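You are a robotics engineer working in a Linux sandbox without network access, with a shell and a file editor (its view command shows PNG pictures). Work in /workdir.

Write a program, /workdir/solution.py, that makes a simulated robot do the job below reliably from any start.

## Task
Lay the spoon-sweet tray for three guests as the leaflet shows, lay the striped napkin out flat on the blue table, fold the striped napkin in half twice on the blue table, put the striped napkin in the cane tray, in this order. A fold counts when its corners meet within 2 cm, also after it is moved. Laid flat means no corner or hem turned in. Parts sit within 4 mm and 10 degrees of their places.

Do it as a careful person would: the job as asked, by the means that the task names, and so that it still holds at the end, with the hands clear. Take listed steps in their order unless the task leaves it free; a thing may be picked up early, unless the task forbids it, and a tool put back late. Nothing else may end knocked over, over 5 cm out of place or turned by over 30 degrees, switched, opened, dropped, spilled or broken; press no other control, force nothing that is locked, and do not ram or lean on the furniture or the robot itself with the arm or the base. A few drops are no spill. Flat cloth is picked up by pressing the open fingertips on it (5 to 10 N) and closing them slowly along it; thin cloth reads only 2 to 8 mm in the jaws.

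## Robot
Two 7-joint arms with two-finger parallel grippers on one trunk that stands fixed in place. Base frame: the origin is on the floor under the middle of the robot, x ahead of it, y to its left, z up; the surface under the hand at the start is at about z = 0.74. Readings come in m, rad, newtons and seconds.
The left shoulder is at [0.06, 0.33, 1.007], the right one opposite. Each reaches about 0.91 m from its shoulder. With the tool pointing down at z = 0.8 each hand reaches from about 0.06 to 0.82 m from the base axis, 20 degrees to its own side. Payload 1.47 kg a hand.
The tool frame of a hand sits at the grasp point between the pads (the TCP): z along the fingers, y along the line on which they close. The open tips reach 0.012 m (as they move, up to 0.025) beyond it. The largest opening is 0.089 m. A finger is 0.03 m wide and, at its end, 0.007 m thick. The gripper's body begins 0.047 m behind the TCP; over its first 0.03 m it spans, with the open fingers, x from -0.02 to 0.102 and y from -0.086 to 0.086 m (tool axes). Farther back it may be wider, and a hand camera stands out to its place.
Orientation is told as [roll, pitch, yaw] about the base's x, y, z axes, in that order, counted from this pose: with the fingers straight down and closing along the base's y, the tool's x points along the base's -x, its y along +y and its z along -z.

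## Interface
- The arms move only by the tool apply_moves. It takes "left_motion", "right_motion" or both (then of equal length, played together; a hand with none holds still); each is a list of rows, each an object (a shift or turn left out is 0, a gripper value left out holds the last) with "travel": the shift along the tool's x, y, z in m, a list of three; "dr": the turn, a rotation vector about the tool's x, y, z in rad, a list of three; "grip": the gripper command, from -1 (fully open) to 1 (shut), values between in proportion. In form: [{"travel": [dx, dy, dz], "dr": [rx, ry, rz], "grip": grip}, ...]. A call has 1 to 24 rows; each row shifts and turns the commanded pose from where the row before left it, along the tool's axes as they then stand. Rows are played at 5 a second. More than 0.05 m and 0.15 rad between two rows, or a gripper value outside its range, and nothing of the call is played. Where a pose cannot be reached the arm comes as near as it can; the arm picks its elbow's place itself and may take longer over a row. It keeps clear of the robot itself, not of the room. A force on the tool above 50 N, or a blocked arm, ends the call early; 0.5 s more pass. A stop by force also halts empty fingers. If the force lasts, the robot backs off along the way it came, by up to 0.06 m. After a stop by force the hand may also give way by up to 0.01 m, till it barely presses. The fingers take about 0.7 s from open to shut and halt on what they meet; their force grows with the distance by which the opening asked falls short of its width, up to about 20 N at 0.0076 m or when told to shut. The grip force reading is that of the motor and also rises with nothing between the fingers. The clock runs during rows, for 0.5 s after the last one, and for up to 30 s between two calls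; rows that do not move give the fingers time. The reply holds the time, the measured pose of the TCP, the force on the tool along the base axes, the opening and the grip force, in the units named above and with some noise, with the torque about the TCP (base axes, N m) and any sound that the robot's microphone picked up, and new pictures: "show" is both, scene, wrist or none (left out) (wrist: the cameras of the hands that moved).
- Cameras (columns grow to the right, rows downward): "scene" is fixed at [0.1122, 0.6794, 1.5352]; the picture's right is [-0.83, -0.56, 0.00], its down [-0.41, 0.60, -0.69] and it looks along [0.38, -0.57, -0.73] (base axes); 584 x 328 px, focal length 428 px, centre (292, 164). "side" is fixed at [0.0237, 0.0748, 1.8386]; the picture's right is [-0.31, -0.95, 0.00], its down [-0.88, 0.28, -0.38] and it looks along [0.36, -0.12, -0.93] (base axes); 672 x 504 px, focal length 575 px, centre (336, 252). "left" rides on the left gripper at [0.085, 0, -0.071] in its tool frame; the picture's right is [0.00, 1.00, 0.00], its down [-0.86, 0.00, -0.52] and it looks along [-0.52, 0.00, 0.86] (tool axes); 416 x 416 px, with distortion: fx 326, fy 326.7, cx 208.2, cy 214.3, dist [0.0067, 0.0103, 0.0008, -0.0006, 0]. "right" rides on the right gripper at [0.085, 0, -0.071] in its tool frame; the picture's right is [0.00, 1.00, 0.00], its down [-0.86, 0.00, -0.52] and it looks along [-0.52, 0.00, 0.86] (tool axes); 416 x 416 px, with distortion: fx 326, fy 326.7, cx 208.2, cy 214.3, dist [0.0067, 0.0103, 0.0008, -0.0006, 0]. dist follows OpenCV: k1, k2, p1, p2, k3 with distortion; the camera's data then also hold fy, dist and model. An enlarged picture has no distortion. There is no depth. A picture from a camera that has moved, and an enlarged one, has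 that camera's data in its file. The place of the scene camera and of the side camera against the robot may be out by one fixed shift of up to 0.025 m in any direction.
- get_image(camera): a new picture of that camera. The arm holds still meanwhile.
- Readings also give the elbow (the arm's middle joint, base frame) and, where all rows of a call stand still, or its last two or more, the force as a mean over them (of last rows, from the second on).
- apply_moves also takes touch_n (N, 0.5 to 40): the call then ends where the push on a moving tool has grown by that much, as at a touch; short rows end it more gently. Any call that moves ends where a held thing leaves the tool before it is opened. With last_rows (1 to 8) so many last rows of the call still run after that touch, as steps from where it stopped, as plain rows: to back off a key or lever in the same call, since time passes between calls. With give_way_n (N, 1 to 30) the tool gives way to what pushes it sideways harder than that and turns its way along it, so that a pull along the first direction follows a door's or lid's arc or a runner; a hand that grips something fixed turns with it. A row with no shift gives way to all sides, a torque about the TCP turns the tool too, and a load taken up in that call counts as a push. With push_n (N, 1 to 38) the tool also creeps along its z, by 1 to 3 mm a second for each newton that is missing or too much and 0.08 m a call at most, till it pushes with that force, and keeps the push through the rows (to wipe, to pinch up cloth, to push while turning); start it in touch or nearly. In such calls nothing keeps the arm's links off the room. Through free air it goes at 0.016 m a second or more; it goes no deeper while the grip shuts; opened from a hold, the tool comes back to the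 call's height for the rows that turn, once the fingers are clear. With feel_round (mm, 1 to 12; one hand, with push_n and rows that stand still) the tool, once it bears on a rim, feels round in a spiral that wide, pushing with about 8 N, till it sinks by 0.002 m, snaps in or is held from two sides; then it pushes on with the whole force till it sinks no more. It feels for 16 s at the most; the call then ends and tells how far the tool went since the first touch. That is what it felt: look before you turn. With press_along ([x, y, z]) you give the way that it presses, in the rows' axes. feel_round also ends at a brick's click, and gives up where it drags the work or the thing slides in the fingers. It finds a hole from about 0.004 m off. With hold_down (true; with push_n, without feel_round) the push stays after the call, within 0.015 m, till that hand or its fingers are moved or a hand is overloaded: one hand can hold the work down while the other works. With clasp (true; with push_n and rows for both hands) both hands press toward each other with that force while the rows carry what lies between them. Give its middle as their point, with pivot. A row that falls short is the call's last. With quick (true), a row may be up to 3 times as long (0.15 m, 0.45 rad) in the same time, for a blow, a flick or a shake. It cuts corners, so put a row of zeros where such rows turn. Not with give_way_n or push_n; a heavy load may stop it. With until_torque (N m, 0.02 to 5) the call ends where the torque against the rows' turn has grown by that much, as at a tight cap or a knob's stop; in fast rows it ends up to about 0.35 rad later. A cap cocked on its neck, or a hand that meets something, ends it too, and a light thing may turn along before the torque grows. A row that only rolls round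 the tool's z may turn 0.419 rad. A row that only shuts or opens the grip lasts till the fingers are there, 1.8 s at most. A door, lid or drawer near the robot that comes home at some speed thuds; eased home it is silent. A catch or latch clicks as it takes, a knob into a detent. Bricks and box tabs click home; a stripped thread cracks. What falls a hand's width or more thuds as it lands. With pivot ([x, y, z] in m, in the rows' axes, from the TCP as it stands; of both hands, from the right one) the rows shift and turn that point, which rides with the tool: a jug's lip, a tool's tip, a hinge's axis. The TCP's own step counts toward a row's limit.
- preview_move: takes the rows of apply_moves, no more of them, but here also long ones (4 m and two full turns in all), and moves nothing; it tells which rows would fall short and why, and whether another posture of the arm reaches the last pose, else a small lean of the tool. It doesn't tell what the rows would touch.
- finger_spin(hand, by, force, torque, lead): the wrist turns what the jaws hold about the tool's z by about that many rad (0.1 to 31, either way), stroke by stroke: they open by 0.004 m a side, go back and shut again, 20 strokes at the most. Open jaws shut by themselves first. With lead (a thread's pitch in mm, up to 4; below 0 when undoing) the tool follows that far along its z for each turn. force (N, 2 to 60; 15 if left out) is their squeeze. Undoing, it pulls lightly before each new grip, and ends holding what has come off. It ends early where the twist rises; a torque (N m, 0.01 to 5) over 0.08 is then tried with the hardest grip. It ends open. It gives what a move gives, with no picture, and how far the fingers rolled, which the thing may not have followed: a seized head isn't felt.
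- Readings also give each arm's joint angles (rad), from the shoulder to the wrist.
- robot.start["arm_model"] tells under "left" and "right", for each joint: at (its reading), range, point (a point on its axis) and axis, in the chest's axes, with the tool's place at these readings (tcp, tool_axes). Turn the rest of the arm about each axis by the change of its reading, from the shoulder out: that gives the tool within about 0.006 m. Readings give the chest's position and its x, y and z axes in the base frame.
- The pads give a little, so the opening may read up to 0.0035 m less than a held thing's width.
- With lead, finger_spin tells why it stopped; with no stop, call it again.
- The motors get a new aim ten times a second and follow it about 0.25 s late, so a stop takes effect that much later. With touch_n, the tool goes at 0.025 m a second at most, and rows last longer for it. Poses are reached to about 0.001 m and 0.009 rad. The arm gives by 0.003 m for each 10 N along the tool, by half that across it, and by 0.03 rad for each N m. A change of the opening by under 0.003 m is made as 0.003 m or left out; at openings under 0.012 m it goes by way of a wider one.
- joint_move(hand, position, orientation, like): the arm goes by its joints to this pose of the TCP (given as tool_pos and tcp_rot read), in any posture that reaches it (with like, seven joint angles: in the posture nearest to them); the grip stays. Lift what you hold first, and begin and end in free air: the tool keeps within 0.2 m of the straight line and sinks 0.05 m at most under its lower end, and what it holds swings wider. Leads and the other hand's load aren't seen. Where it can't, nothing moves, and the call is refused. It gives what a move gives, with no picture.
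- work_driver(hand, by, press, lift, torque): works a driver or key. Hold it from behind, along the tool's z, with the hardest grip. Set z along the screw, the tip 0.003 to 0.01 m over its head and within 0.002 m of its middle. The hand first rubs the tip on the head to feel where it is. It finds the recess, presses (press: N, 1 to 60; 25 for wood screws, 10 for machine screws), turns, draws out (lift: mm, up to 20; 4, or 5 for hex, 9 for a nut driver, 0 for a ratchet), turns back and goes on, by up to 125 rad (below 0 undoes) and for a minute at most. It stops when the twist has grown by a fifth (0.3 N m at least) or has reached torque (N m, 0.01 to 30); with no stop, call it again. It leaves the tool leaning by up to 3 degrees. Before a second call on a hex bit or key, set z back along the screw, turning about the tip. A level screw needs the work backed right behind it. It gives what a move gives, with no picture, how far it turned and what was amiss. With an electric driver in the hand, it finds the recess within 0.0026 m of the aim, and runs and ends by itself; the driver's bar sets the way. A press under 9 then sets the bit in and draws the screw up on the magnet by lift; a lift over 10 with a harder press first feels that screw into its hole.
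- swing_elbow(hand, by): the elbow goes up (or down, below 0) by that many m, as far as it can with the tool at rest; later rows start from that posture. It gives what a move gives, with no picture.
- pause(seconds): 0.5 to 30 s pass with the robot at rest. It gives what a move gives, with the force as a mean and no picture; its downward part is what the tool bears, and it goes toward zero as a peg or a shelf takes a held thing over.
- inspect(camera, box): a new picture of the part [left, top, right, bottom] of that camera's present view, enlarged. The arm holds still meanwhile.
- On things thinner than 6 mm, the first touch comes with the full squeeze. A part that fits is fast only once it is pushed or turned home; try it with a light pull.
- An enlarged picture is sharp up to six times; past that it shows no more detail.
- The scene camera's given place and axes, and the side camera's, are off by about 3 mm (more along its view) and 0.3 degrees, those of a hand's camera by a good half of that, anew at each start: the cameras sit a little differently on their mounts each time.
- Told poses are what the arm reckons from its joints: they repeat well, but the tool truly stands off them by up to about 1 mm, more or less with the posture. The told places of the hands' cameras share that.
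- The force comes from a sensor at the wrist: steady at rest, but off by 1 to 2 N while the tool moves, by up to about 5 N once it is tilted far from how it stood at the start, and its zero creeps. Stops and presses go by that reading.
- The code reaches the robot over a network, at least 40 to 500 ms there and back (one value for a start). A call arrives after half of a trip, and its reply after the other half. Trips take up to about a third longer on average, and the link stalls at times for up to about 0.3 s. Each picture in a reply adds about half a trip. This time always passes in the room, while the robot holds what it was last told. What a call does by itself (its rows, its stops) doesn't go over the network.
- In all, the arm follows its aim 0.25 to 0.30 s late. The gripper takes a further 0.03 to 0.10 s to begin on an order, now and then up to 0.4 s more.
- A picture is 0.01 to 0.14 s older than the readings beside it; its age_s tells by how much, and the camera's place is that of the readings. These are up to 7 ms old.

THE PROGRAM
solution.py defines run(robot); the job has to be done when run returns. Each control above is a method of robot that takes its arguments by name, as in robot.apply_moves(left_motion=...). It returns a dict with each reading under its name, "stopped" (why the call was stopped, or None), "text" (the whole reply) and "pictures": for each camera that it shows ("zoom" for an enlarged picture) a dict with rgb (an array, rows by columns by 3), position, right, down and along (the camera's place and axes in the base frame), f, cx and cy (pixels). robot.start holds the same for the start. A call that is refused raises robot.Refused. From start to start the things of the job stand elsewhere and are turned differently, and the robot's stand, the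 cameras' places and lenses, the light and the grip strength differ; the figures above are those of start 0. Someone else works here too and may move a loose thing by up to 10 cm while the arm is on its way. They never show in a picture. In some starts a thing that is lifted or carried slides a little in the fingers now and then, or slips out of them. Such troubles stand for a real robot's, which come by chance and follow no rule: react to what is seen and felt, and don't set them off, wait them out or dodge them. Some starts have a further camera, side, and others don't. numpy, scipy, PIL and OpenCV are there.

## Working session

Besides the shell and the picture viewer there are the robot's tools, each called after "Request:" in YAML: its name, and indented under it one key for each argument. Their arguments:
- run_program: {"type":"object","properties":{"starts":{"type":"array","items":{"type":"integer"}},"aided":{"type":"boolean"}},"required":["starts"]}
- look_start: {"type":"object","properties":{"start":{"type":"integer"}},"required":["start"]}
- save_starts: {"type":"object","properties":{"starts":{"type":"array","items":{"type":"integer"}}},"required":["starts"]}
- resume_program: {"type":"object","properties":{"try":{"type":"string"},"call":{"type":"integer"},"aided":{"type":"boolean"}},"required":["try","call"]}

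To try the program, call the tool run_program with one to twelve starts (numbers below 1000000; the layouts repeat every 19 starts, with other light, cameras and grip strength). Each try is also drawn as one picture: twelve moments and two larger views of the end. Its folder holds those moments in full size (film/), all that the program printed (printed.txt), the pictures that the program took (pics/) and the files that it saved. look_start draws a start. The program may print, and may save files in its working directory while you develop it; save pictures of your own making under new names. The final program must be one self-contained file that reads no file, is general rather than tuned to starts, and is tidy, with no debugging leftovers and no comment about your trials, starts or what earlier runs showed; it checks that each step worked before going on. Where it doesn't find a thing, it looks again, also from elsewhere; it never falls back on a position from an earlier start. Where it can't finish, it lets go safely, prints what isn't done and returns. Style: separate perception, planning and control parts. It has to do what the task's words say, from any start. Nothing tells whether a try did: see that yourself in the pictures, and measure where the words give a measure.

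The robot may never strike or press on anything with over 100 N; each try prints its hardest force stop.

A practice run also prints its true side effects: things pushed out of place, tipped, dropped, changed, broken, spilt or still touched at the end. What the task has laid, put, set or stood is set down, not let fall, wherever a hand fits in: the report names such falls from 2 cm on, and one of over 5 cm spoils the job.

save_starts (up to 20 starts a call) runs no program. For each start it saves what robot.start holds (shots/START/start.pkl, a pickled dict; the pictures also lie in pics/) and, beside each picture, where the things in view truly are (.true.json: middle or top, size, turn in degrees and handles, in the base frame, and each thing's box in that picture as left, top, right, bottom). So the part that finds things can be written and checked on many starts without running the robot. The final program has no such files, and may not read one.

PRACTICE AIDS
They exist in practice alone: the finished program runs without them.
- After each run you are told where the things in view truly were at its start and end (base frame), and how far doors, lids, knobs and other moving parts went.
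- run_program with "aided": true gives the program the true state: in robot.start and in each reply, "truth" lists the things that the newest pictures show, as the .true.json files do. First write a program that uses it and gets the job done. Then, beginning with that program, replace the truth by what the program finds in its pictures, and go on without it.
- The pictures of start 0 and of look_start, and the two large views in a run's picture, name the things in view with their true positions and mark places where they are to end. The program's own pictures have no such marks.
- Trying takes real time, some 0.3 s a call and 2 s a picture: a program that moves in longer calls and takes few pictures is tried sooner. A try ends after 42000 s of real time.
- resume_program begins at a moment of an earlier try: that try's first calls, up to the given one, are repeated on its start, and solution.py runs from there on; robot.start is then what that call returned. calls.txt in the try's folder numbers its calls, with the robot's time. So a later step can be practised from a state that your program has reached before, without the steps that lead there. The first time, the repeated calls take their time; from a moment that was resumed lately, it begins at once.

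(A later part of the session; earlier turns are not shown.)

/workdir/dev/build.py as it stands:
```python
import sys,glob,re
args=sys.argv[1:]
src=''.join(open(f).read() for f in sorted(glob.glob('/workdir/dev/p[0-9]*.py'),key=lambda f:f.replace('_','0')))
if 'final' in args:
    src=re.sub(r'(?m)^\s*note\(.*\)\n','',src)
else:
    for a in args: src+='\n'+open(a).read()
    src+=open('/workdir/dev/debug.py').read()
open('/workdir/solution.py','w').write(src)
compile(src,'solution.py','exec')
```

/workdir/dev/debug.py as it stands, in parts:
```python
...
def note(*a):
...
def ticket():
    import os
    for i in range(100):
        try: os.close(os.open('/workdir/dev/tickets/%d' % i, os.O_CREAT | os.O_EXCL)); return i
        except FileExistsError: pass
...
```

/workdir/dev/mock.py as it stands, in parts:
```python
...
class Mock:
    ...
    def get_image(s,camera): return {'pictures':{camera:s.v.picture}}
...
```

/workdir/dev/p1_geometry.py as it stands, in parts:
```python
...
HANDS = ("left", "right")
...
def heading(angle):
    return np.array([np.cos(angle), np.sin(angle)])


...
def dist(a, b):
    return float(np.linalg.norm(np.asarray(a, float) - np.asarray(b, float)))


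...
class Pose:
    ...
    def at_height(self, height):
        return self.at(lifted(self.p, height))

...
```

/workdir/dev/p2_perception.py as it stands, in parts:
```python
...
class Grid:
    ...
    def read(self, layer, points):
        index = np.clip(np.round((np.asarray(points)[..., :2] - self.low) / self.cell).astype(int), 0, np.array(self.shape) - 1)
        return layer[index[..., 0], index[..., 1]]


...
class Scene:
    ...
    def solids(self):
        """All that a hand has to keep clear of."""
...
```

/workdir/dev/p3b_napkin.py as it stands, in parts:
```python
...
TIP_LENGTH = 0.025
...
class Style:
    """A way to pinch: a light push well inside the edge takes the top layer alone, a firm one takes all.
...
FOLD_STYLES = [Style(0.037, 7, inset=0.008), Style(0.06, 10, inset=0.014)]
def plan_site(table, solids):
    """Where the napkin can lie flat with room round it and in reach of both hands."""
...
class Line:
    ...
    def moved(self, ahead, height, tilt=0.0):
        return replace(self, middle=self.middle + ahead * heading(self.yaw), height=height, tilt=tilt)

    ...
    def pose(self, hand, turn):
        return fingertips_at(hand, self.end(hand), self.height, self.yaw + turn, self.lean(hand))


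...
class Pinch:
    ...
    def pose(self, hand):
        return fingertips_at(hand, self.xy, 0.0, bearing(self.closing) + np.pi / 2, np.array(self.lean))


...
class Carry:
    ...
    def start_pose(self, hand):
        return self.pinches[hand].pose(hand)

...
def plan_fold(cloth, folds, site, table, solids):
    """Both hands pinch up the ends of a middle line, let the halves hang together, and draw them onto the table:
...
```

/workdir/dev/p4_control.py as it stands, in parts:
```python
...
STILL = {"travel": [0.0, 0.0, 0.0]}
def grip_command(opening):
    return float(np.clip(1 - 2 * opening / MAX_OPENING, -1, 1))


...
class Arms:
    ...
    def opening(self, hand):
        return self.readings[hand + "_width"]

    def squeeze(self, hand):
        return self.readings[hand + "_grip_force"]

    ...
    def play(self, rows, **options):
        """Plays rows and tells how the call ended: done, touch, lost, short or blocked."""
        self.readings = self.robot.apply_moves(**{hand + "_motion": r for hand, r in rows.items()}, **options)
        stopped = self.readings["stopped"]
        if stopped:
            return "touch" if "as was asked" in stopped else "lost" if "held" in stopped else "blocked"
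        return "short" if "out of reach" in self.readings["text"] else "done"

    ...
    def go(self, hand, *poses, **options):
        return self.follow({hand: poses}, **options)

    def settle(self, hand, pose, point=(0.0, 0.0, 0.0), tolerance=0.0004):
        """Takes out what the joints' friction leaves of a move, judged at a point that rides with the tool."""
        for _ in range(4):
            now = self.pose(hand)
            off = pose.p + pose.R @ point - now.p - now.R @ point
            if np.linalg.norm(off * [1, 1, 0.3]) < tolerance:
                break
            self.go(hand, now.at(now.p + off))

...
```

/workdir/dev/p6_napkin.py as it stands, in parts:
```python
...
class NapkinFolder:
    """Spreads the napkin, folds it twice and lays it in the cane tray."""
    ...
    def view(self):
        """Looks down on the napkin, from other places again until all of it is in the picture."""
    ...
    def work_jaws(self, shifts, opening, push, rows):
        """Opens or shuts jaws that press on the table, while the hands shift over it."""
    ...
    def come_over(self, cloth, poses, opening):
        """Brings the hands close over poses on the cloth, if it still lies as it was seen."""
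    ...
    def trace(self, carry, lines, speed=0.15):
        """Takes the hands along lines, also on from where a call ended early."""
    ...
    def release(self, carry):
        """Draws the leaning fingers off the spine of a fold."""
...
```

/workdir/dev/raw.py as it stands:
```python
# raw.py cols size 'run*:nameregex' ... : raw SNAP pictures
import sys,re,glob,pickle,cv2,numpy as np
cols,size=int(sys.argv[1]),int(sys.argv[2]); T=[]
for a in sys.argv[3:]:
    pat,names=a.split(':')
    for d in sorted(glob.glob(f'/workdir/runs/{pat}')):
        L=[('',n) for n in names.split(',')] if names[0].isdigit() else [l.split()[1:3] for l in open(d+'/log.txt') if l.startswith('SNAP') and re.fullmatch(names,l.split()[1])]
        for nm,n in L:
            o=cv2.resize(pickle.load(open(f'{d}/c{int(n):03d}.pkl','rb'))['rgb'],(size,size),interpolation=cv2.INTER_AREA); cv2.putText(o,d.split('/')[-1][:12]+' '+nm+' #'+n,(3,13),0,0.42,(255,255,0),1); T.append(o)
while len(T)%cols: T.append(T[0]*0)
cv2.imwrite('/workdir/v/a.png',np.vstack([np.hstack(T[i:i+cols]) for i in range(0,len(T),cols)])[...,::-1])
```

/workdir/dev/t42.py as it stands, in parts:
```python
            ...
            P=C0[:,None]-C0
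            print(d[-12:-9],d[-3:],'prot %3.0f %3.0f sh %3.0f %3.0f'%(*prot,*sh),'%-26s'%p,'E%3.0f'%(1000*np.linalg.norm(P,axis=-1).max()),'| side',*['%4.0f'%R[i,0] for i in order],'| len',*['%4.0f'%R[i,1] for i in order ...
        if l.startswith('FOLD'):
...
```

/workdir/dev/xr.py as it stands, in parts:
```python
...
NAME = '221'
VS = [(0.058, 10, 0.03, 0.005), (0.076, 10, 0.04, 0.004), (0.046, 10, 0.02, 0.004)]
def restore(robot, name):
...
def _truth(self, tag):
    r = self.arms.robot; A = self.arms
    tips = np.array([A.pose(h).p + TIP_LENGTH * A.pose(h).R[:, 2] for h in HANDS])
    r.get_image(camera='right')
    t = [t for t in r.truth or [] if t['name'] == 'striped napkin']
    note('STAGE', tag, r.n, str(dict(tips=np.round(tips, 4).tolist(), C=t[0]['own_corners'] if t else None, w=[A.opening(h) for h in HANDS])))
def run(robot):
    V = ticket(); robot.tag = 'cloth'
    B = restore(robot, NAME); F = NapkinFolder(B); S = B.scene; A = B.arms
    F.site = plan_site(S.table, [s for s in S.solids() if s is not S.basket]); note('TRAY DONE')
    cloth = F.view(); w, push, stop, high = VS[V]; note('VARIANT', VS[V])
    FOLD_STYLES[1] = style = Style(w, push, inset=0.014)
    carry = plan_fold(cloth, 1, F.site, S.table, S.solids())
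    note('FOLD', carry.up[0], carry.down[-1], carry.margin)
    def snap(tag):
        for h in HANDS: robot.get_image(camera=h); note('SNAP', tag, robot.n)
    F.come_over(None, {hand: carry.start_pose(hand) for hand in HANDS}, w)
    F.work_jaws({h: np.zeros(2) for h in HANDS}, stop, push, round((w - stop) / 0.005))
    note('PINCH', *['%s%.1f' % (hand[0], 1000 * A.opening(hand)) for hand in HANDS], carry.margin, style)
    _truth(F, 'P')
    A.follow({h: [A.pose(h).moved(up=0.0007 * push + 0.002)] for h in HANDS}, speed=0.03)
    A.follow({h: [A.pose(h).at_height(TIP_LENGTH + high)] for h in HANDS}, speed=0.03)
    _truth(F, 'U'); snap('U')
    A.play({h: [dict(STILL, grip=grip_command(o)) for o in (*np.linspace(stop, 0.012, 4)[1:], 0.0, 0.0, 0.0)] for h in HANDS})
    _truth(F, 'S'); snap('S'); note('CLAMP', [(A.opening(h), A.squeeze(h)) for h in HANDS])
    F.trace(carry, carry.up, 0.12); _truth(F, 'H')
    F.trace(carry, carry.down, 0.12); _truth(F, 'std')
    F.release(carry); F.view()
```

View /workdir/v/a.png

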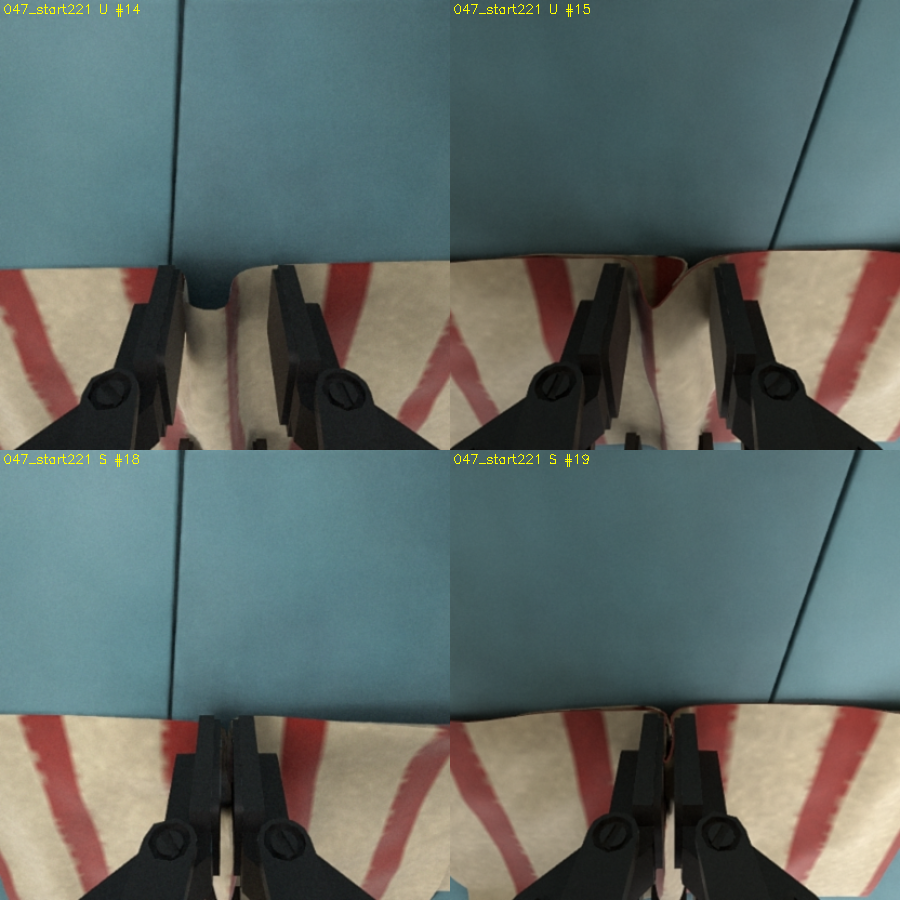

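```bash
cd /workdir; python3 - <<'EOF'
s=open('dev/t42.py').read()
s=s.replace("'%-26s'%p,","'mid %3.0f %3.0f in %2.0f'%(500*(rel[lo[0],1]+rel[lo[1],1]),500*(rel[hi[0],1]+rel[hi[1],1]),1000*(sg*(rel[lo[0],0]+rel[lo[1],0])/2-a[3]/2)),'%-20s'%p,")
open('dev/t42.py','w').write(s)
EOF
python3 dev/t42.py '026*' '032*' '034*' '036*' | cut -c1-150; grep -B6 'PINCH l4.8 r5.1' runs/036_start221/log.txt | cut -c1-220
```

```text
026 151 prot  -3 -11 sh   2  -0 mid   1   0 in -2 {'right': 0.0015,    E 23 | side   56   42   62   64 | len  111  122  127  124 | z  1  1  1  6 #183 
026 154 prot  -3 -27 sh   5  35 mid  24   4 in -9 {'right': 0.0017,    E 19 | side   69   64   82   81 | len   93   91   92   99 | z  1  5  1  8 #196 
026 157 prot   0  -1 sh   0  -9 mid   0   5 in  6 {'right': 0.0025,    E 12 | side   70   70   67   68 | len  117  120  127  120 | z  1  2  5 11 #210 
032 172 prot  -7   1 sh   4   1 mid   2  -1 in  0 0.05/20 l3.2 r3.6    E 32 | side   72   63   45   46 | len  116  133  132  129 | z  1  5  2  6 #439 
032 173 prot  -2   0 sh   4   4 mid   3  -1 in  3 0.05/20 l3.1 r2.8    E 43 | side   82   77   49   50 | len   99  123  126  126 | z  1  1  1  3 #607 
032 174 prot  -2  -2 sh  -3  -8 mid  -2   3 in  3 0.05/20 l2.9 r3.1    E 31 | side   47   54   62   67 | len  103  130  130  115 | z  1  1  1  1 #599 
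032 174 prot  -1  -4 sh  -4  -2 mid  -4  -1 in  2 0.05/20 l2.9 r3.1    E 36 | side   67   64   34   34 | len  103  104  118  115 | z  1  5  1  3 #722 
032 176 prot  -0  -6 sh   2   2 mid   3   1 in  1 0.05/20 l3.2 r9.0    E 45 | side   60   42   26   64 | len  121   97  134  114 | z  1  2 16  2 #513 
032 179 prot  -2  -3 sh  -3  -4 mid  -2   2 in  2 0.05/28 l77.5 r75.9  E196 | side   85   85   54   65 | len  -49  -57  137  123 | z  2  1  1  1 #530 
032 179 prot  -1   1 sh  -3   3 mid  -1  -1 in  5 0.05/20 l3.2 r1.9    E 15 | side   77   74   72   75 | len  112  118  127  126 | z  2  8  1  4 #741 
032 183 prot  13  -3 sh   4  -5 mid   0   1 in  5 0.05/20 l2.3 r10.1   E 79 | side  104   77   51  105 | len   35   73   87   30 | z  1  1  1  9 #367 
032 183 prot  -1   1 sh   2  -3 mid   0   0 in  4 0.044/20 l2.0 r2.0   E 22 | side   65   58   52   59 | len  128  139  147  126 | z  1  2  1  6 #567 
034 195 prot   3  -1 sh  -1  -2 mid   2   3 in -3 0.04/12 l2.0 r3.2    E 13 | side   55   50   62   58 | len  114  125  125  123 | z  2  2  1  4 #408 
034 195 prot  15  17 sh  -1  -9 mid  -2   4 in -1 0.036/12 l4.0 r2.4   E 85 | side   16   62   65  -11 | len  126  117  122  160 | z  2  1  1  1 #544 
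034 196 prot  -5  -3 sh  -2  -8 mid  -1   3 in -3 0.04/12 l2.3 r2.3    E 13 | side  144  137  143  140 | len  104  114  114  111 | z  1  6  9 10 #453 
034 198 prot  -2 -11 sh  -5  -9 mid  -5   2 in -6 0.036/18 l1.9 r1.6   E141 | side   67  -71   40   68 | len  113   96  124  118 | z  1  1 10  1 #432 
034 198 prot   9 -11 sh  17  -1 mid  -1  -9 in -4 0.044/12 l3.2 r2.4   E 28 | side   54   68   62   68 | len   99  119  119  121 | z  0  3  7  7 #638 
034 199 prot  -2  14 sh  -5 -24 mid  -2  12 in -3 0.04/18 l1.5 r8.4    E 39 | side   65   56   65   46 | len  115  125  126  103 | z  1  6  7 32 #1069
034 199 prot  11   6 sh  -0  -3 mid   1   3 in -3 0.04/12 l1.5 r3.2    E 26 | side   56   63   61   61 | len  121  109  124  110 | z  1  3 24 20 #1206
034 200 prot  -0   0 sh -15  -6 mid  -7   4 in -1 0.036/18 l3.3 r2.2   E 31 | side   74   76   72   67 | len  116  100  123  129 | z  2  4  3  1 #686 
034 202 prot  -3  -0 sh   4  -1 mid   0  -2 in -0 0.04/12 l3.1 r3.1    E 12 | side   16   12   14   14 | len  141  152  151  144 | z  1  4  5  8 #421 
034 202 prot -22   0 sh -15 -12 mid  -9   4 in -11 0.044/12 l2.7 r1.7   E 20 | side   72   65   74   80 | len  106  115  122  103 | z  1  2  2  4 #606
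034 204 prot  -0  -3 sh  -1  -9 mid  -2   3 in -4 0.04/18 l2.0 r2.0    E147 | side   60  -75   35   65 | len  113  165  154  121 | z  1  1  6  4 #415 
034 206 prot   4  -6 sh -14  -9 mid  -6   5 in -4 0.04/18 l1.9 r1.9    E128 | side   44  -46  -73   54 | len  143   71  153  142 | z  1 16  2  1 #456 
036 221 prot   0  -1 sh  -1  -3 mid   0   3 in -1 0.04/12 l4.8 r5.1    E 38 | side   64   45   40   64 | len  119  140  149  122 | z  5  1  3  6 #273 
036 221 prot   1 -11 sh  -3  -7 mid  -1   4 in -3 0.04/12 l2.6 r1.9    E 81 | side   62   17   28   61 | len   67   60  114  127 | z  4  1  1 10 #484 
036 223 prot  -1  -1 sh  -4  -8 mid  -2   5 in  0 0.04/12 l4.0 r4.0    E 23 | side   65   54   65   68 | len  121  131  133  120 | z  2  1  4 15 #294 
036 224 prot  -5  -2 sh   5   5 mid   5  -1 in  0 0.04/12 l4.4 r6.0    E 36 | side   63   35   37   64 | len  118  111  133  122 | z  3  0 23 11 #304 
036 224 prot   3  -1 sh   8  -0 mid   2  -2 in  3 0.04/12 l5.6 r6.0    E 18 | side   68   55   65   58 | len  115  125  126  118 | z  1  8  7  5 #682 
036 225 prot  11  19 sh   8   4 mid   4  -2 in  2 0.04/12 l4.4 r3.2    E 57 | side   26   62   62   15 | len  127  126  124  156 | z  1  1  2  7 #211 
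036 225 prot  -6  -2 sh -18  -6 mid  -8   4 in -5 0.04/12 l4.0 r4.8    E 39 | side   61   27   50   62 | len  118  107  127  123 | z  1  3  2  5 #473 
036 226 prot  -1   3 sh  -8 -11 mid  -3   7 in  0 0.04/12 l1.6 r2.0    E106 | side   63  -14  -19   49 | len  116   68  174  124 | z  8  1  8 12 #668 
036 229 prot  -1  -2 sh   1  -1 mid  -3  -3 in -2 0.04/12 l5.5 r6.0    E 16 | side   67   63   63   67 | len  119  124  128  123 | z  1  6 12 17 #485 
036 231 prot  -3  -6 sh  -5   1 mid  -1   1 in -2 0.04/12 l6.1 r1.9    E 57 | side   70   26   29   66 | len  117   92  149  123 | z  1  1  1  1 #346 
036 231 prot   3  -0 sh   4   0 mid   1  -1 in  2 0.04/12 l1.6 r1.9    E 49 | side   43   61   24   66 | len  110  126  146  121 | z 17  6  2 10 #570 
  #259 t627/1245 touch_down<work_jaws<pinch_up L P(0.4934 -0.0461 h0.0262 y4.22 l0.00,0.00) F[-0.3,0.2,1.5] w0.0397 g0 touch
  #260 t629/1249 touch_down<work_jaws<pinch_up R P(0.4304 -0.1612 h0.0258 y1.08 l0.00,0.01) F[0.2,-1.0,1.1] w0.0403 g0 touch
  #261 t638/1291 work_jaws<pinch_up<fold L P(0.4953 -0.0467 h0.0264 y4.22 l0.01,-0.01) F[-1.1,1.9,12.0] w0.0048 g3 R P(0.4333 -0.1596 h0.0259 y1.08 l0.01,0.00) F[-0.1,-2.0,12.2] w0.0051 g3
  #262 t639/1295 set_opening<pinch_up<fold L P(0.4953 -0.0467 h0.0264 y4.22 l0.01,-0.01) F[-1.1,1.8,12.1] w0.0048 g3 R P(0.4333 -0.1596 h0.0259 y1.08 l0.01,0.00) F[-0.1,-2.1,12.2] w0.0051 g3
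  #263 t640/1298 set_opening<pinch_up<fold L P(0.4953 -0.0467 h0.0264 y4.22 l0.01,-0.01) F[-1.2,1.8,12.0] w0.0048 g3 R P(0.4333 -0.1596 h0.0259 y1.08 l0.01,0.00) F[-0.2,-1.8,12.2] w0.0051 g3
  #264 t640/1302 set_opening<pinch_up<fold L P(0.4953 -0.0467 h0.0264 y4.22 l0.01,-0.01) F[-1.0,1.8,11.8] w0.0048 g3 R P(0.4333 -0.1596 h0.0259 y1.08 l0.01,0.00) F[0.0,-1.9,12.0] w0.0051 g3
PINCH l4.8 r5.1 0.015 Style(opening=0.04, push=12, cover=1.0, inset=0.0, turn=0.0)
```

```bash
cd /workdir; python3 - <<'EOF'
s=open('dev/xr.py').read()
s=s.replace("VS = [(0.058, 10, 0.03, 0.005), (0.076, 10, 0.04, 0.004), (0.046, 10, 0.02, 0.004)]","VS = [(0.039, 10, 0.014, 0.003), (0.039, 6, 0.014, 0.003), (0.046, 10, 0.02, 0.004)]")
s=s.replace("    note('FOLD', carry.up[0]","""    C = np.array([t for t in robot.truth if t['name'] == 'striped napkin'][0]['own_corners'])[:, :2].mean(0)
    side = heading(carry.up[0].yaw + np.pi / 2); shift = -0.006 * side * np.sign((C - carry.up[0].middle) @ side)
    carry.pinches = {h: replace(p, xy=p.xy + shift) for h, p in carry.pinches.items()}
    note('FOLD', carry.up[0]""")
s=s.replace("(*np.linspace(stop, 0.012, 4)[1:], 0.0, 0.0, 0.0)","(0.0, 0.0, 0.0)")
open('dev/xr.py','w').write(s)
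EOF
rm -f dev/tickets/*; python3 dev/build.py dev/xr.py
```

```text
(no output)
```

Request:
resume_program:
  try: "036_start221"
  call: 163
  aided: true

```text
start 221: the program ran to its end; ended at 441 s after 29 calls; force stops 0; side effects: none; picture: runs/048_start221/film.png
truly, at the start (base frame, m): serving tray middle [0.576, 0.188, 0.761], turned -91.0 degrees; guest glass middle [0.485, 0.5, 0.778], turned 63.0 degrees; sweet dish middle [0.655, 0.618, 0.756], turned 164.0 degrees; sweet fork middle [0.331, 0.151, 0.8], turned -97.0 degrees; guest glass middle [0.347, 0.513, 0.778], turned -124.0 degrees; sweet dish middle [0.445, 0.378, 0.756], turned -93.0 degrees; sweet fork middle [0.328, 0.127, 0.8], turned -97.0 degrees; guest glass middle [0.449, 0.246, 0.778], turned 61.0 degrees; sweet dish middle [0.355, 0.366, 0.756], turned 163.0 degrees; sweet fork middle [0.33, 0.103, 0.8], turned -97.0 degrees; fig sweet jar middle [0.441, 0.144, 0.774], turned -108.0 degrees; striped napkin middle [0.508, -0.041, 0.756], its own corners [[0.399, 0.0, 0.741], [0.44, -0.036, 0.741], [0.592, -0.049, 0.741], [0.527, 0.047, 0.769]], 33% lying open; blue table top [0.655, 0.1, 0.74], turned 90.0 degrees; cane tray top [0.416, -0.315, 0.745], turned 100.0 degrees; fork block middle [0.331, 0.127, 0.757], turned -97.0 degrees; cane tray middle [0.416, -0.315, 0.751], turned -80.0 degrees
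truly, at the end (base frame, m): serving tray middle [0.576, 0.188, 0.761], turned -91.0 degrees; guest glass middle [0.485, 0.5, 0.778], turned 63.0 degrees; sweet dish middle [0.655, 0.618, 0.756], turned 164.0 degrees; sweet fork middle [0.331, 0.151, 0.8], turned -97.0 degrees; guest glass middle [0.347, 0.513, 0.778], turned -124.0 degrees; sweet dish middle [0.445, 0.378, 0.756], turned -93.0 degrees; sweet fork middle [0.328, 0.127, 0.8], turned -97.0 degrees; guest glass middle [0.449, 0.246, 0.778], turned 61.0 degrees; sweet dish middle [0.355, 0.366, 0.756], turned 163.0 degrees; sweet fork middle [0.33, 0.103, 0.8], turned -97.0 degrees; fig sweet jar middle [0.441, 0.144, 0.774], turned -108.0 degrees; striped napkin middle [0.446, -0.109, 0.745], its own corners [[0.394, -0.19, 0.744], [0.417, -0.174, 0.74], [0.372, -0.122, 0.741], [0.365, -0.145, 0.741]], 29% lying open; blue table top [0.655, 0.1, 0.74], turned 90.0 degrees; cane tray top [0.43, -0.493, 0.745], turned 100.0 degrees; fork block middle [0.331, 0.127, 0.757], turned -97.0 degrees
```

```bash
cd /workdir; python3 dev/t28.py '048*' 2; cut -c1-220 runs/048_start221/log.txt | grep -E '^  #[0-9]+ t|CLAMP' | sed -n 7,14p; python3 dev/raw.py 2 450 '048*:U|S'
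```

```text
221 ('0.039', '10') l14.1 r13.4
    0 s107  -79 -138    |  -73 -137    |  -70  132    |  -71  133    |
    P       -80 -124  -2|  -70 -128   1|  -71  122  -4|  -69  129   0| 
    U       -82 -124  -0|  -72 -128   3|  -74  123  -2|  -69  132   2| E260
    S       -77 -125  -0|  -68 -130   3|  -70  121  -2|  -66  131   1| E260
    H       -73   -7 124|  -22   14 142|  -68   23 117|  -19   25 141| E65
  std       -74 -124   4|  -26 -148   7|  -61  -99   8|   -4 -138   7| E72
    R E72 #29
  #8 t406/21 touch_down<work_jaws R P(0.4634 -0.1594 h0.0268 y1.70 l-0.01,0.06) F[0.1,-0.7,1.3] w0.0397 g0 touch
  #9 t409/40 work_jaws L P(0.4518 -0.0493 h0.0266 y4.84 l0.02,-0.07) F[0.1,-0.2,8.6] w0.0141 g0 R P(0.4659 -0.1586 h0.0276 y1.70 l0.00,0.06) F[0.1,-0.8,9.0] w0.0134 g1
  #11 t411/45  L P(0.4496 -0.0474 h0.0297 y4.84 l0.01,-0.06) F[-0.1,0.3,0.6] w0.0141 g0 R P(0.4630 -0.1599 h0.0305 y1.70 l-0.00,0.06) F[-0.3,-0.5,0.1] w0.0131 g0
  #12 t412/47  L P(0.4496 -0.0474 h0.0286 y4.84 l0.01,-0.06) F[-0.4,0.5,0.7] w0.0141 g0 R P(0.4631 -0.1592 h0.0283 y1.70 l-0.00,0.06) F[-0.1,-0.5,0.3] w0.0131 g0
  #16 t414/58  L P(0.4497 -0.0475 h0.0286 y4.84 l0.01,-0.06) F[-0.4,0.5,0.7] w0.0026 g28 R P(0.4632 -0.1593 h0.0283 y1.70 l-0.00,0.06) F[-0.2,-0.4,0.2] w0.0019 g28
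CLAMP [(0.0026, 28.3), (0.0019, 27.5)]
  #20 t418/75 trace L P(0.3293 -0.0680 h0.1680 y4.84 l0.01,-0.06) F[-0.4,0.4,0.8] w0.0026 g28 R P(0.3438 -0.1797 h0.1686 y1.70 l-0.01,0.06) F[0.0,-0.6,0.1] w0.0019 g28
  #22 t421/90 trace L P(0.5129 -0.0440 h0.0305 y4.84 l-0.49,-0.13) F[-0.1,0.6,1.3] w0.0026 g28 R P(0.5273 -0.1536 h0.0296 y1.70 l-0.50,-0.00) F[-0.1,-2.1,-0.9] w0.0019 g28
```

View /workdir/v/a.png

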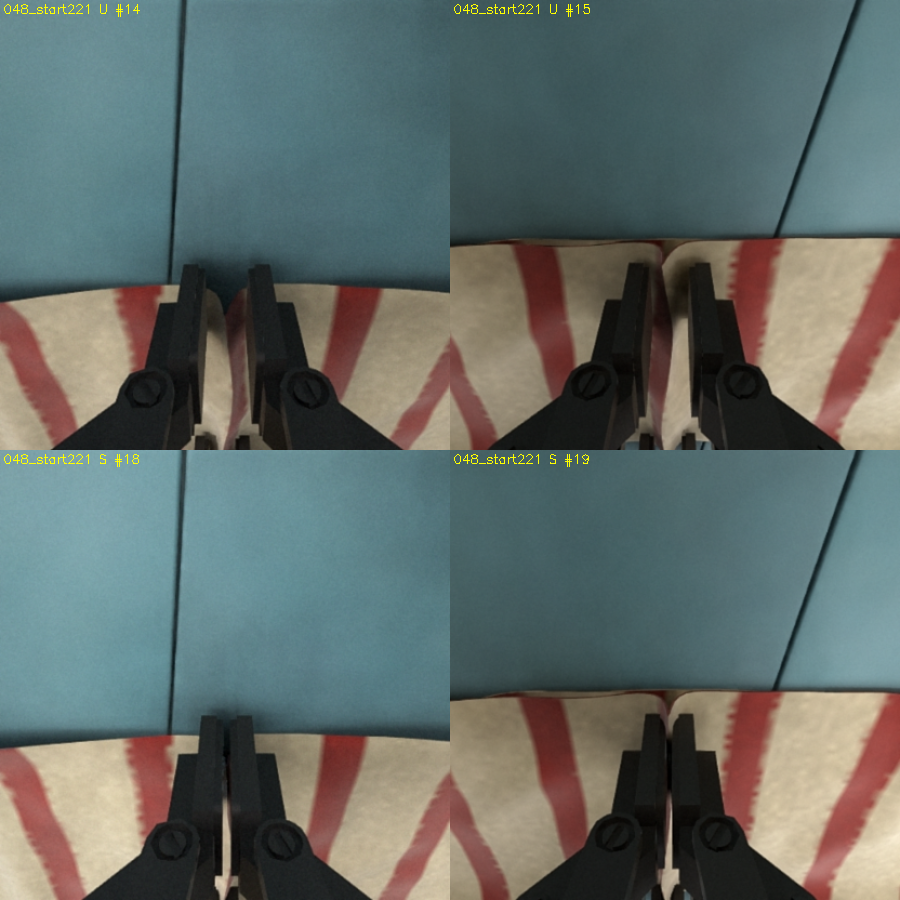

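```bash
cd /workdir; for r in 040 041 042 043; do grep -h -E 'VARIANT|CLAMP' runs/${r}_start221/log.txt | tr '\n' ' '; echo; python3 dev/t28.py "$r*" 2; done; python3 dev/t28.py '045*' 2 | grep -E '^[0-9]|^    0|  C |  R' | cut -c1-100
```

```text
VARIANT (0.06, 10, 0.012, 0.016, 0.06, 0.02, 0.005) CLAMP 0.0038 4.0 
221 ('0.06', '10') l2.9 r70.4
    0 s107  -73 -135    |  -67 -133    |  -60  135    |  -60  136    |
    P       -50 -130  21|  -47 -126  25|  -38  130  22|  -38  131  24| 
    T       -49 -126  29|  -45 -124  32|  -37  126  29|  -37  128  31| E255
    0 s109  -72 -135    |  -66 -133    |  -62  135    |  -62  136    |
    C       -55 -118  10|  -48 -119  13|  -49  112   9|  -48  116  11| E235
    H       -48   -1 124|  -39    1 129|  -48   24 116|  -42   25 122| E28
    L       -63 -115   6|  -50 -121   7|  -54 -104   7|  -46 -119   7| E18
    R E17 #28
VARIANT (0.05, 10, 0.012, 0.016, 0.06, 0.04, 0.022) CLAMP 0.0003 28.1 
221 ('0.05', '10') l1.9 r70.4
    0 s107  -74 -135    |  -68 -134    |  -59  135    |  -60  136    |
    P       -41 -142  22|  -41 -138  25|  -40  125  22|  -42  129  24| 
    T       -37 -134  37|  -35 -136  42|  -34  123  40|  -36  130  42| E266
    0 s110  -72 -136    |  -67 -134    |  -63  134    |  -63  135    |
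    C       -37 -134  19|  -35 -136  24|  -35  123  22|  -36  130  24| E266
    H       -30   -6 132|   21  -20 139|  -25   23 128|   20   58 139| E82
  std       -39 -138   4|   41 -158   3|  -22 -129   7|   11  -98   7| E83
 drag       -39 -139   3|   49 -161   1|  -19 -134   7|    7 -121   7| E90
 tilt       -38 -138   3|   52 -160  -0|  -18 -133   7|    9 -120   7| E93
   up       -42 -135   8|   49 -158   5|  -21 -130  12|    6 -117  12| E93
 down       -43 -135   8|   48 -158   5|  -22 -129  12|    6 -117  12| E93
    R E93 #43
VARIANT (0.06, 10, 0.012, 0.016, 0.06, 0.0, 0.05, 8) CLAMP 0.0035 4.4 
221 ('0.06', '10') l3.2 r70.4
    0 s109  -73 -135    |  -67 -133    |  -61  135    |  -61  136    |
    P       -53 -128  21|  -49 -125  25|  -40  129  22|  -40  132  24| 
    0 s108  -68 -140    |  -62 -138    |  -66  131    |  -66  132    |
    C       -71 -109  -2|  -67 -107   1|  -63  106  -3|  -62  113   0| E222
    H       -71   -6 109|  -66   -3 108|  -62   24 105|  -55   26 116| E36
  std       -73 -109   3|  -68 -107   7|  -66  -95   8|  -55 -118   8| E26
    R E26 #30
VARIANT (0.06, 10, 0.012, 0.016, 0.06, 0.02, 0.045, 5) CLAMP 0.0112 27.7 
221 ('0.06', '10') l3.8 r70.4
    0 s109  -72 -136    |  -67 -134    |  -63  135    |  -63  136    |
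    P       -52 -129  21|  -48 -125  25|  -42  128  22|  -41  129  24| 
    T       -50 -126  30|  -46 -123  34|  -40  124  30|  -40  126  33| E252
    0 s110  -70 -138    |  -64 -136    |  -65  133    |  -65  134    |
    C       -61 -112   7|  -57 -109  10|  -53  109   7|  -52  112   9| E225
    H       -69   -6 110|  -63   -6 111|  -58   24 104|  -46   26 119| E41
  std       -73 -107   6|  -69 -105   8|  -63  -95   8|  -50 -122   8| E31
    R E31 #32
232 ('0.06', '10') r2.7 l3.3
    0 s107   66 -137    |   58 -139    |   55  133    |   62  138    |
    C        47 -121  11|   41 -126  13|   31  117   8|   36  123  13| E249
    R E31 #899
233 ('0.06', '10') l3.2 r2.8
    0 s108  -64 -132    |  -65 -141    |  -60  138    |  -47  120    |
    C       -39 -121  11|  -30 -139  13|  -49  116  13|  -36  104  14| E256
    R E70 #402
233 ('0.06', '10') l9.2 r2.1
    0 s112  -62 -137    |  -61 -137    |  -68  133    |  -66  136    |
    C       -53 -114  11|  -52 -115  12|  -53  123   5|  -45  137  12| E252
    R E41 #586
233 ('0.06', '10') l6.0 r2.8
    0 s110  -70 -140    |  -71 -137    |  -61  132    |  -61  139    |
    C       -58 -109   6|  -61 -109  11|  -36  124   2|  -33  138   8| E249
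    R E35 #818
234 ('0.06', '10') r2.5 l9.7
    0 s111   68 -133    |   71 -139    |   65  134    |   62  136    |
    C        51 -119   9|   55 -118   9|   52  112   7|   47  119   7| E238
    R E61 #665
234 ('0.06', '10') r2.9 l2.5
    0 s110   68 -133    |   56 -134    |   45  124    |   66  139    |
    C        39 -120   5|   33 -123   7|   23  107  10|   45  123  17| E246
    R E44 #859
237 ('0.06', '10') l3.2 r2.0
    0 s110  -67 -130    |  -34 -124    |  -52  129    |  -67  138    |
    C       -54 -108  10|  -33 -101  16|  -41  103   3|  -36  134  16| E242
    R E67 #635
239 ('0.06', '10') r4.3 l2.8
    0 s111   65 -129    |   61 -138    |   64  132    |   66  138    |
    C        56 -101  -0|   55 -111  15|   54  103   7|   57  111  15| E222
    R E26 #453
239 ('0.06', '10') r2.5 l8.7
    0 s111   68 -131    |   60 -140    |   68  130    |   66  140    |
    C        51 -115  11|   41 -122  13|   52  109  12|   49  121  17| E243
    R E48 #643
240 ('0.06', '10') l4.4 r3.3
    0 s111  -70 -138    |  -67 -136    |  -62  133    |  -61  140    |
    C       -61 -108   9|  -56 -110  12|  -54  105  10|  -53  111  12| E222
    R E19 #1530
241 ('0.06', '10') l9.7 r2.0
    0 s111  -65 -140    |  -63 -136    |  -66  136    |  -64  137    |
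    C       -52 -124  11|  -43 -129  13|  -57  125   9|  -53  131  11| E260
    R E87 #692
243 ('0.06', '10') r2.9 l8.4
    0 s111   67 -138    |   62 -127    |   65  136    |   61  145    |
    C        52 -118  10|   45 -118  11|   52  112   6|   42  125  10| E244
    R E70 #390
243 ('0.06', '10') r2.4 l3.1
    0 s108   58 -137    |   65 -134    |   66  133    |   68  136    |
    C        51 -108  -2|   51 -111  11|   44  106  -9|   43  121  -4| E232
    R E38 #749
247 ('0.06', '10') l3.1 r9.7
    0 s109  -67 -131    |  -69 -140    |  -63  142    |  -60  136    |
    C       -48 -112  14|  -47 -124  16|  -44  126  11|  -42  122  16| E250
    R E43 #427
250 ('0.06', '10') l2.7 r3.3
    0 s110  -70 -131    |  -68 -140    |  -51  126    |  -61  134    |
    C       -59 -107  12|  -58 -110  13|  -48   97   7|  -60  100  13| E210
    R E22 #659
250 ('0.06', '10') l3.9 r3.6
    0 s110  -63 -130    |  -64 -135    |  -65  136    |  -67  136    |
    C       -53 -102   7|  -55 -106  15|  -58  106  12|  -57  110  17| E216
    R E16 #766
```

```bash
cd /workdir; python3 - <<'EOF'
s=open('dev/xr.py').read()
a=s.index('def run(robot)')
s=s[:a]+'''VS = [(0.04, 0.015, 0.055, 8, 0.026, 0.006), (0.04, 0.03, 0.06, 8, 0.03, 0.012)]
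def gather(F, hand, stop, push, high):
    A = F.arms
    F.work_jaws({hand: np.zeros(2)}, stop, push, round((A.opening(hand) - stop) / 0.005))
    _truth(F, 'P')
    A.go(hand, A.pose(hand).moved(up=0.0007 * push + 0.001), speed=0.03)
    A.go(hand, A.pose(hand).at_height(TIP_LENGTH + high), speed=0.03)
    A.robot.get_image(camera=hand); note('SNAP', 'U', A.robot.n)
    A.play({hand: [dict(STILL, grip=grip_command(o)) for o in (*np.arange(stop - 0.006, 0.0135, -0.006), 0.0, 0.0)]})
    note('CLAMP', hand, A.opening(hand), A.squeeze(hand))
def run(robot):
    V = ticket(); robot.tag = 'cloth'
    B = restore(robot, NAME); F = NapkinFolder(B); S = B.scene; A = B.arms
    F.site = plan_site(S.table, [s for s in S.solids() if s is not S.basket]); note('TRAY DONE')
    cloth = F.view(); w, lift, w2, push, stop, high = VS[V]; note('VARIANT', VS[V])
    FOLD_STYLES[1] = style = Style(w, push, inset=0.012)
    carry = plan_fold(cloth, 1, F.site, S.table, S.solids())
    C = np.array([t for t in robot.truth if t['name'] == 'striped napkin'][0]['own_corners'])[:, :2].mean(0)
    oh, sp = sorted(HANDS, key=lambda h: dist(carry.pinches[h].xy, C))
    note('FOLD', carry.up[0], carry.down[-1], carry.margin)
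    F.come_over(None, {hand: carry.start_pose(hand) for hand in HANDS}, w)
    A.go(oh, A.pose(oh).at_height(0.065), opening=w2)
    note('PINCH', 'l r', carry.margin, style)
    gather(F, sp, 0.014, 10, 0.003)
    A.go(sp, A.pose(sp).at_height(TIP_LENGTH + lift), speed=0.04); _truth(F, 'T')
    robot.get_image(camera=oh); note('SNAP', 'T', robot.n)
    A.go(oh, carry.start_pose(oh).at_height(0.04))
    gather(F, oh, stop, push, high)
    _truth(F, 'S'); robot.get_image(camera=oh); note('SNAP', 'S', robot.n)
    F.trace(carry, carry.up, 0.12); _truth(F, 'H')
    F.trace(carry, carry.down, 0.12); _truth(F, 'std')
    F.release(carry); F.view()
'''
open('dev/xr.py','w').write(s)
EOF
rm -f dev/tickets/*; python3 dev/build.py dev/xr.py
```

```text
(no output)
```

Request:
resume_program:
  try: "036_start221"
  call: 163
  aided: true

```text
start 221: the program ran to its end; ended at 454 s after 37 calls; force stops 0; side effects: none; picture: runs/049_start221/film.png
truly, at the start (base frame, m): serving tray middle [0.576, 0.188, 0.761], turned -91.0 degrees; guest glass middle [0.485, 0.5, 0.778], turned 63.0 degrees; sweet dish middle [0.655, 0.618, 0.756], turned 164.0 degrees; sweet fork middle [0.331, 0.151, 0.8], turned -97.0 degrees; guest glass middle [0.347, 0.513, 0.778], turned -124.0 degrees; sweet dish middle [0.445, 0.378, 0.756], turned -93.0 degrees; sweet fork middle [0.328, 0.127, 0.8], turned -97.0 degrees; guest glass middle [0.449, 0.246, 0.778], turned 61.0 degrees; sweet dish middle [0.355, 0.366, 0.756], turned 163.0 degrees; sweet fork middle [0.33, 0.103, 0.8], turned -97.0 degrees; fig sweet jar middle [0.441, 0.144, 0.774], turned -108.0 degrees; striped napkin middle [0.508, -0.041, 0.756], its own corners [[0.399, 0.0, 0.741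], [0.44, -0.036, 0.741], [0.592, -0.049, 0.741], [0.527, 0.047, 0.769]], 33% lying open; blue table top [0.655, 0.1, 0.74], turned 90.0 degrees; cane tray top [0.416, -0.315, 0.745], turned 100.0 degrees; fork block middle [0.331, 0.127, 0.757], turned -97.0 degrees; cane tray middle [0.416, -0.315, 0.751], turned -80.0 degrees
truly, at the end (base frame, m): serving tray middle [0.576, 0.188, 0.761], turned -91.0 degrees; guest glass middle [0.485, 0.5, 0.778], turned 63.0 degrees; sweet dish middle [0.655, 0.618, 0.756], turned 164.0 degrees; sweet fork middle [0.331, 0.151, 0.8], turned -97.0 degrees; guest glass middle [0.347, 0.513, 0.778], turned -124.0 degrees; sweet dish middle [0.445, 0.378, 0.756], turned -93.0 degrees; sweet fork middle [0.328, 0.127, 0.8], turned -97.0 degrees; guest glass middle [0.449, 0.246, 0.778], turned 61.0 degrees; sweet dish middle [0.355, 0.366, 0.756], turned 163.0 degrees; sweet fork middle [0.33, 0.103, 0.8], turned -97.0 degrees; fig sweet jar middle [0.441, 0.144, 0.774], turned -108.0 degrees; striped napkin middle [0.457, -0.115, 0.744], its own corners [[0.407, -0.196, 0.744], [0.425, -0.187, 0.741], [0.393, -0.178, 0.741], [0.405, -0.192, 0.741]], 27% lying open; blue table top [0.655, 0.1, 0.74], turned 90.0 degrees; cane tray top [0.43, -0.493, 0.745], turned 100.0 degrees; fork block middle [0.331, 0.127, 0.757], turned -97.0 degrees
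```

```bash
cd /workdir; python3 dev/t28.py '049*' 2; grep -E 'CLAMP' runs/049_start221/log.txt; python3 dev/raw.py 2 450 '049*:U|S|T'
```

```text
221 ('0.04', '8') l r
    0 s111  -74 -135    |  -68 -133    |  -61  135    |  -61  136    |
    P       -65 -135  17|  -61 -132  20|  -54  135  17|  -53  136  19| 
    T       -60 -132  23|  -56 -130  27|  -52  130  23|  -52  134  26| E266
    0 s113  -72 -137    |  -66 -136    |  -66  133    |  -67  134    |
    P       -71 -119   5|  -66 -118   8|  -62  116   3|  -63  121   6| 
    S       -75 -113   6|  -71 -112  10|  -65  112   3|  -61  122   7| E236
    H       -77  -11 108|  -77   -6 111|  -73   19 104|  -66   22 119| E36
  std       -81 -110   4|  -76 -113   7|  -73  -92   7|  -61 -123   7| E33
    R E33 #37
CLAMP left 0.0026 28.3
CLAMP right 0.0115 26.9
```

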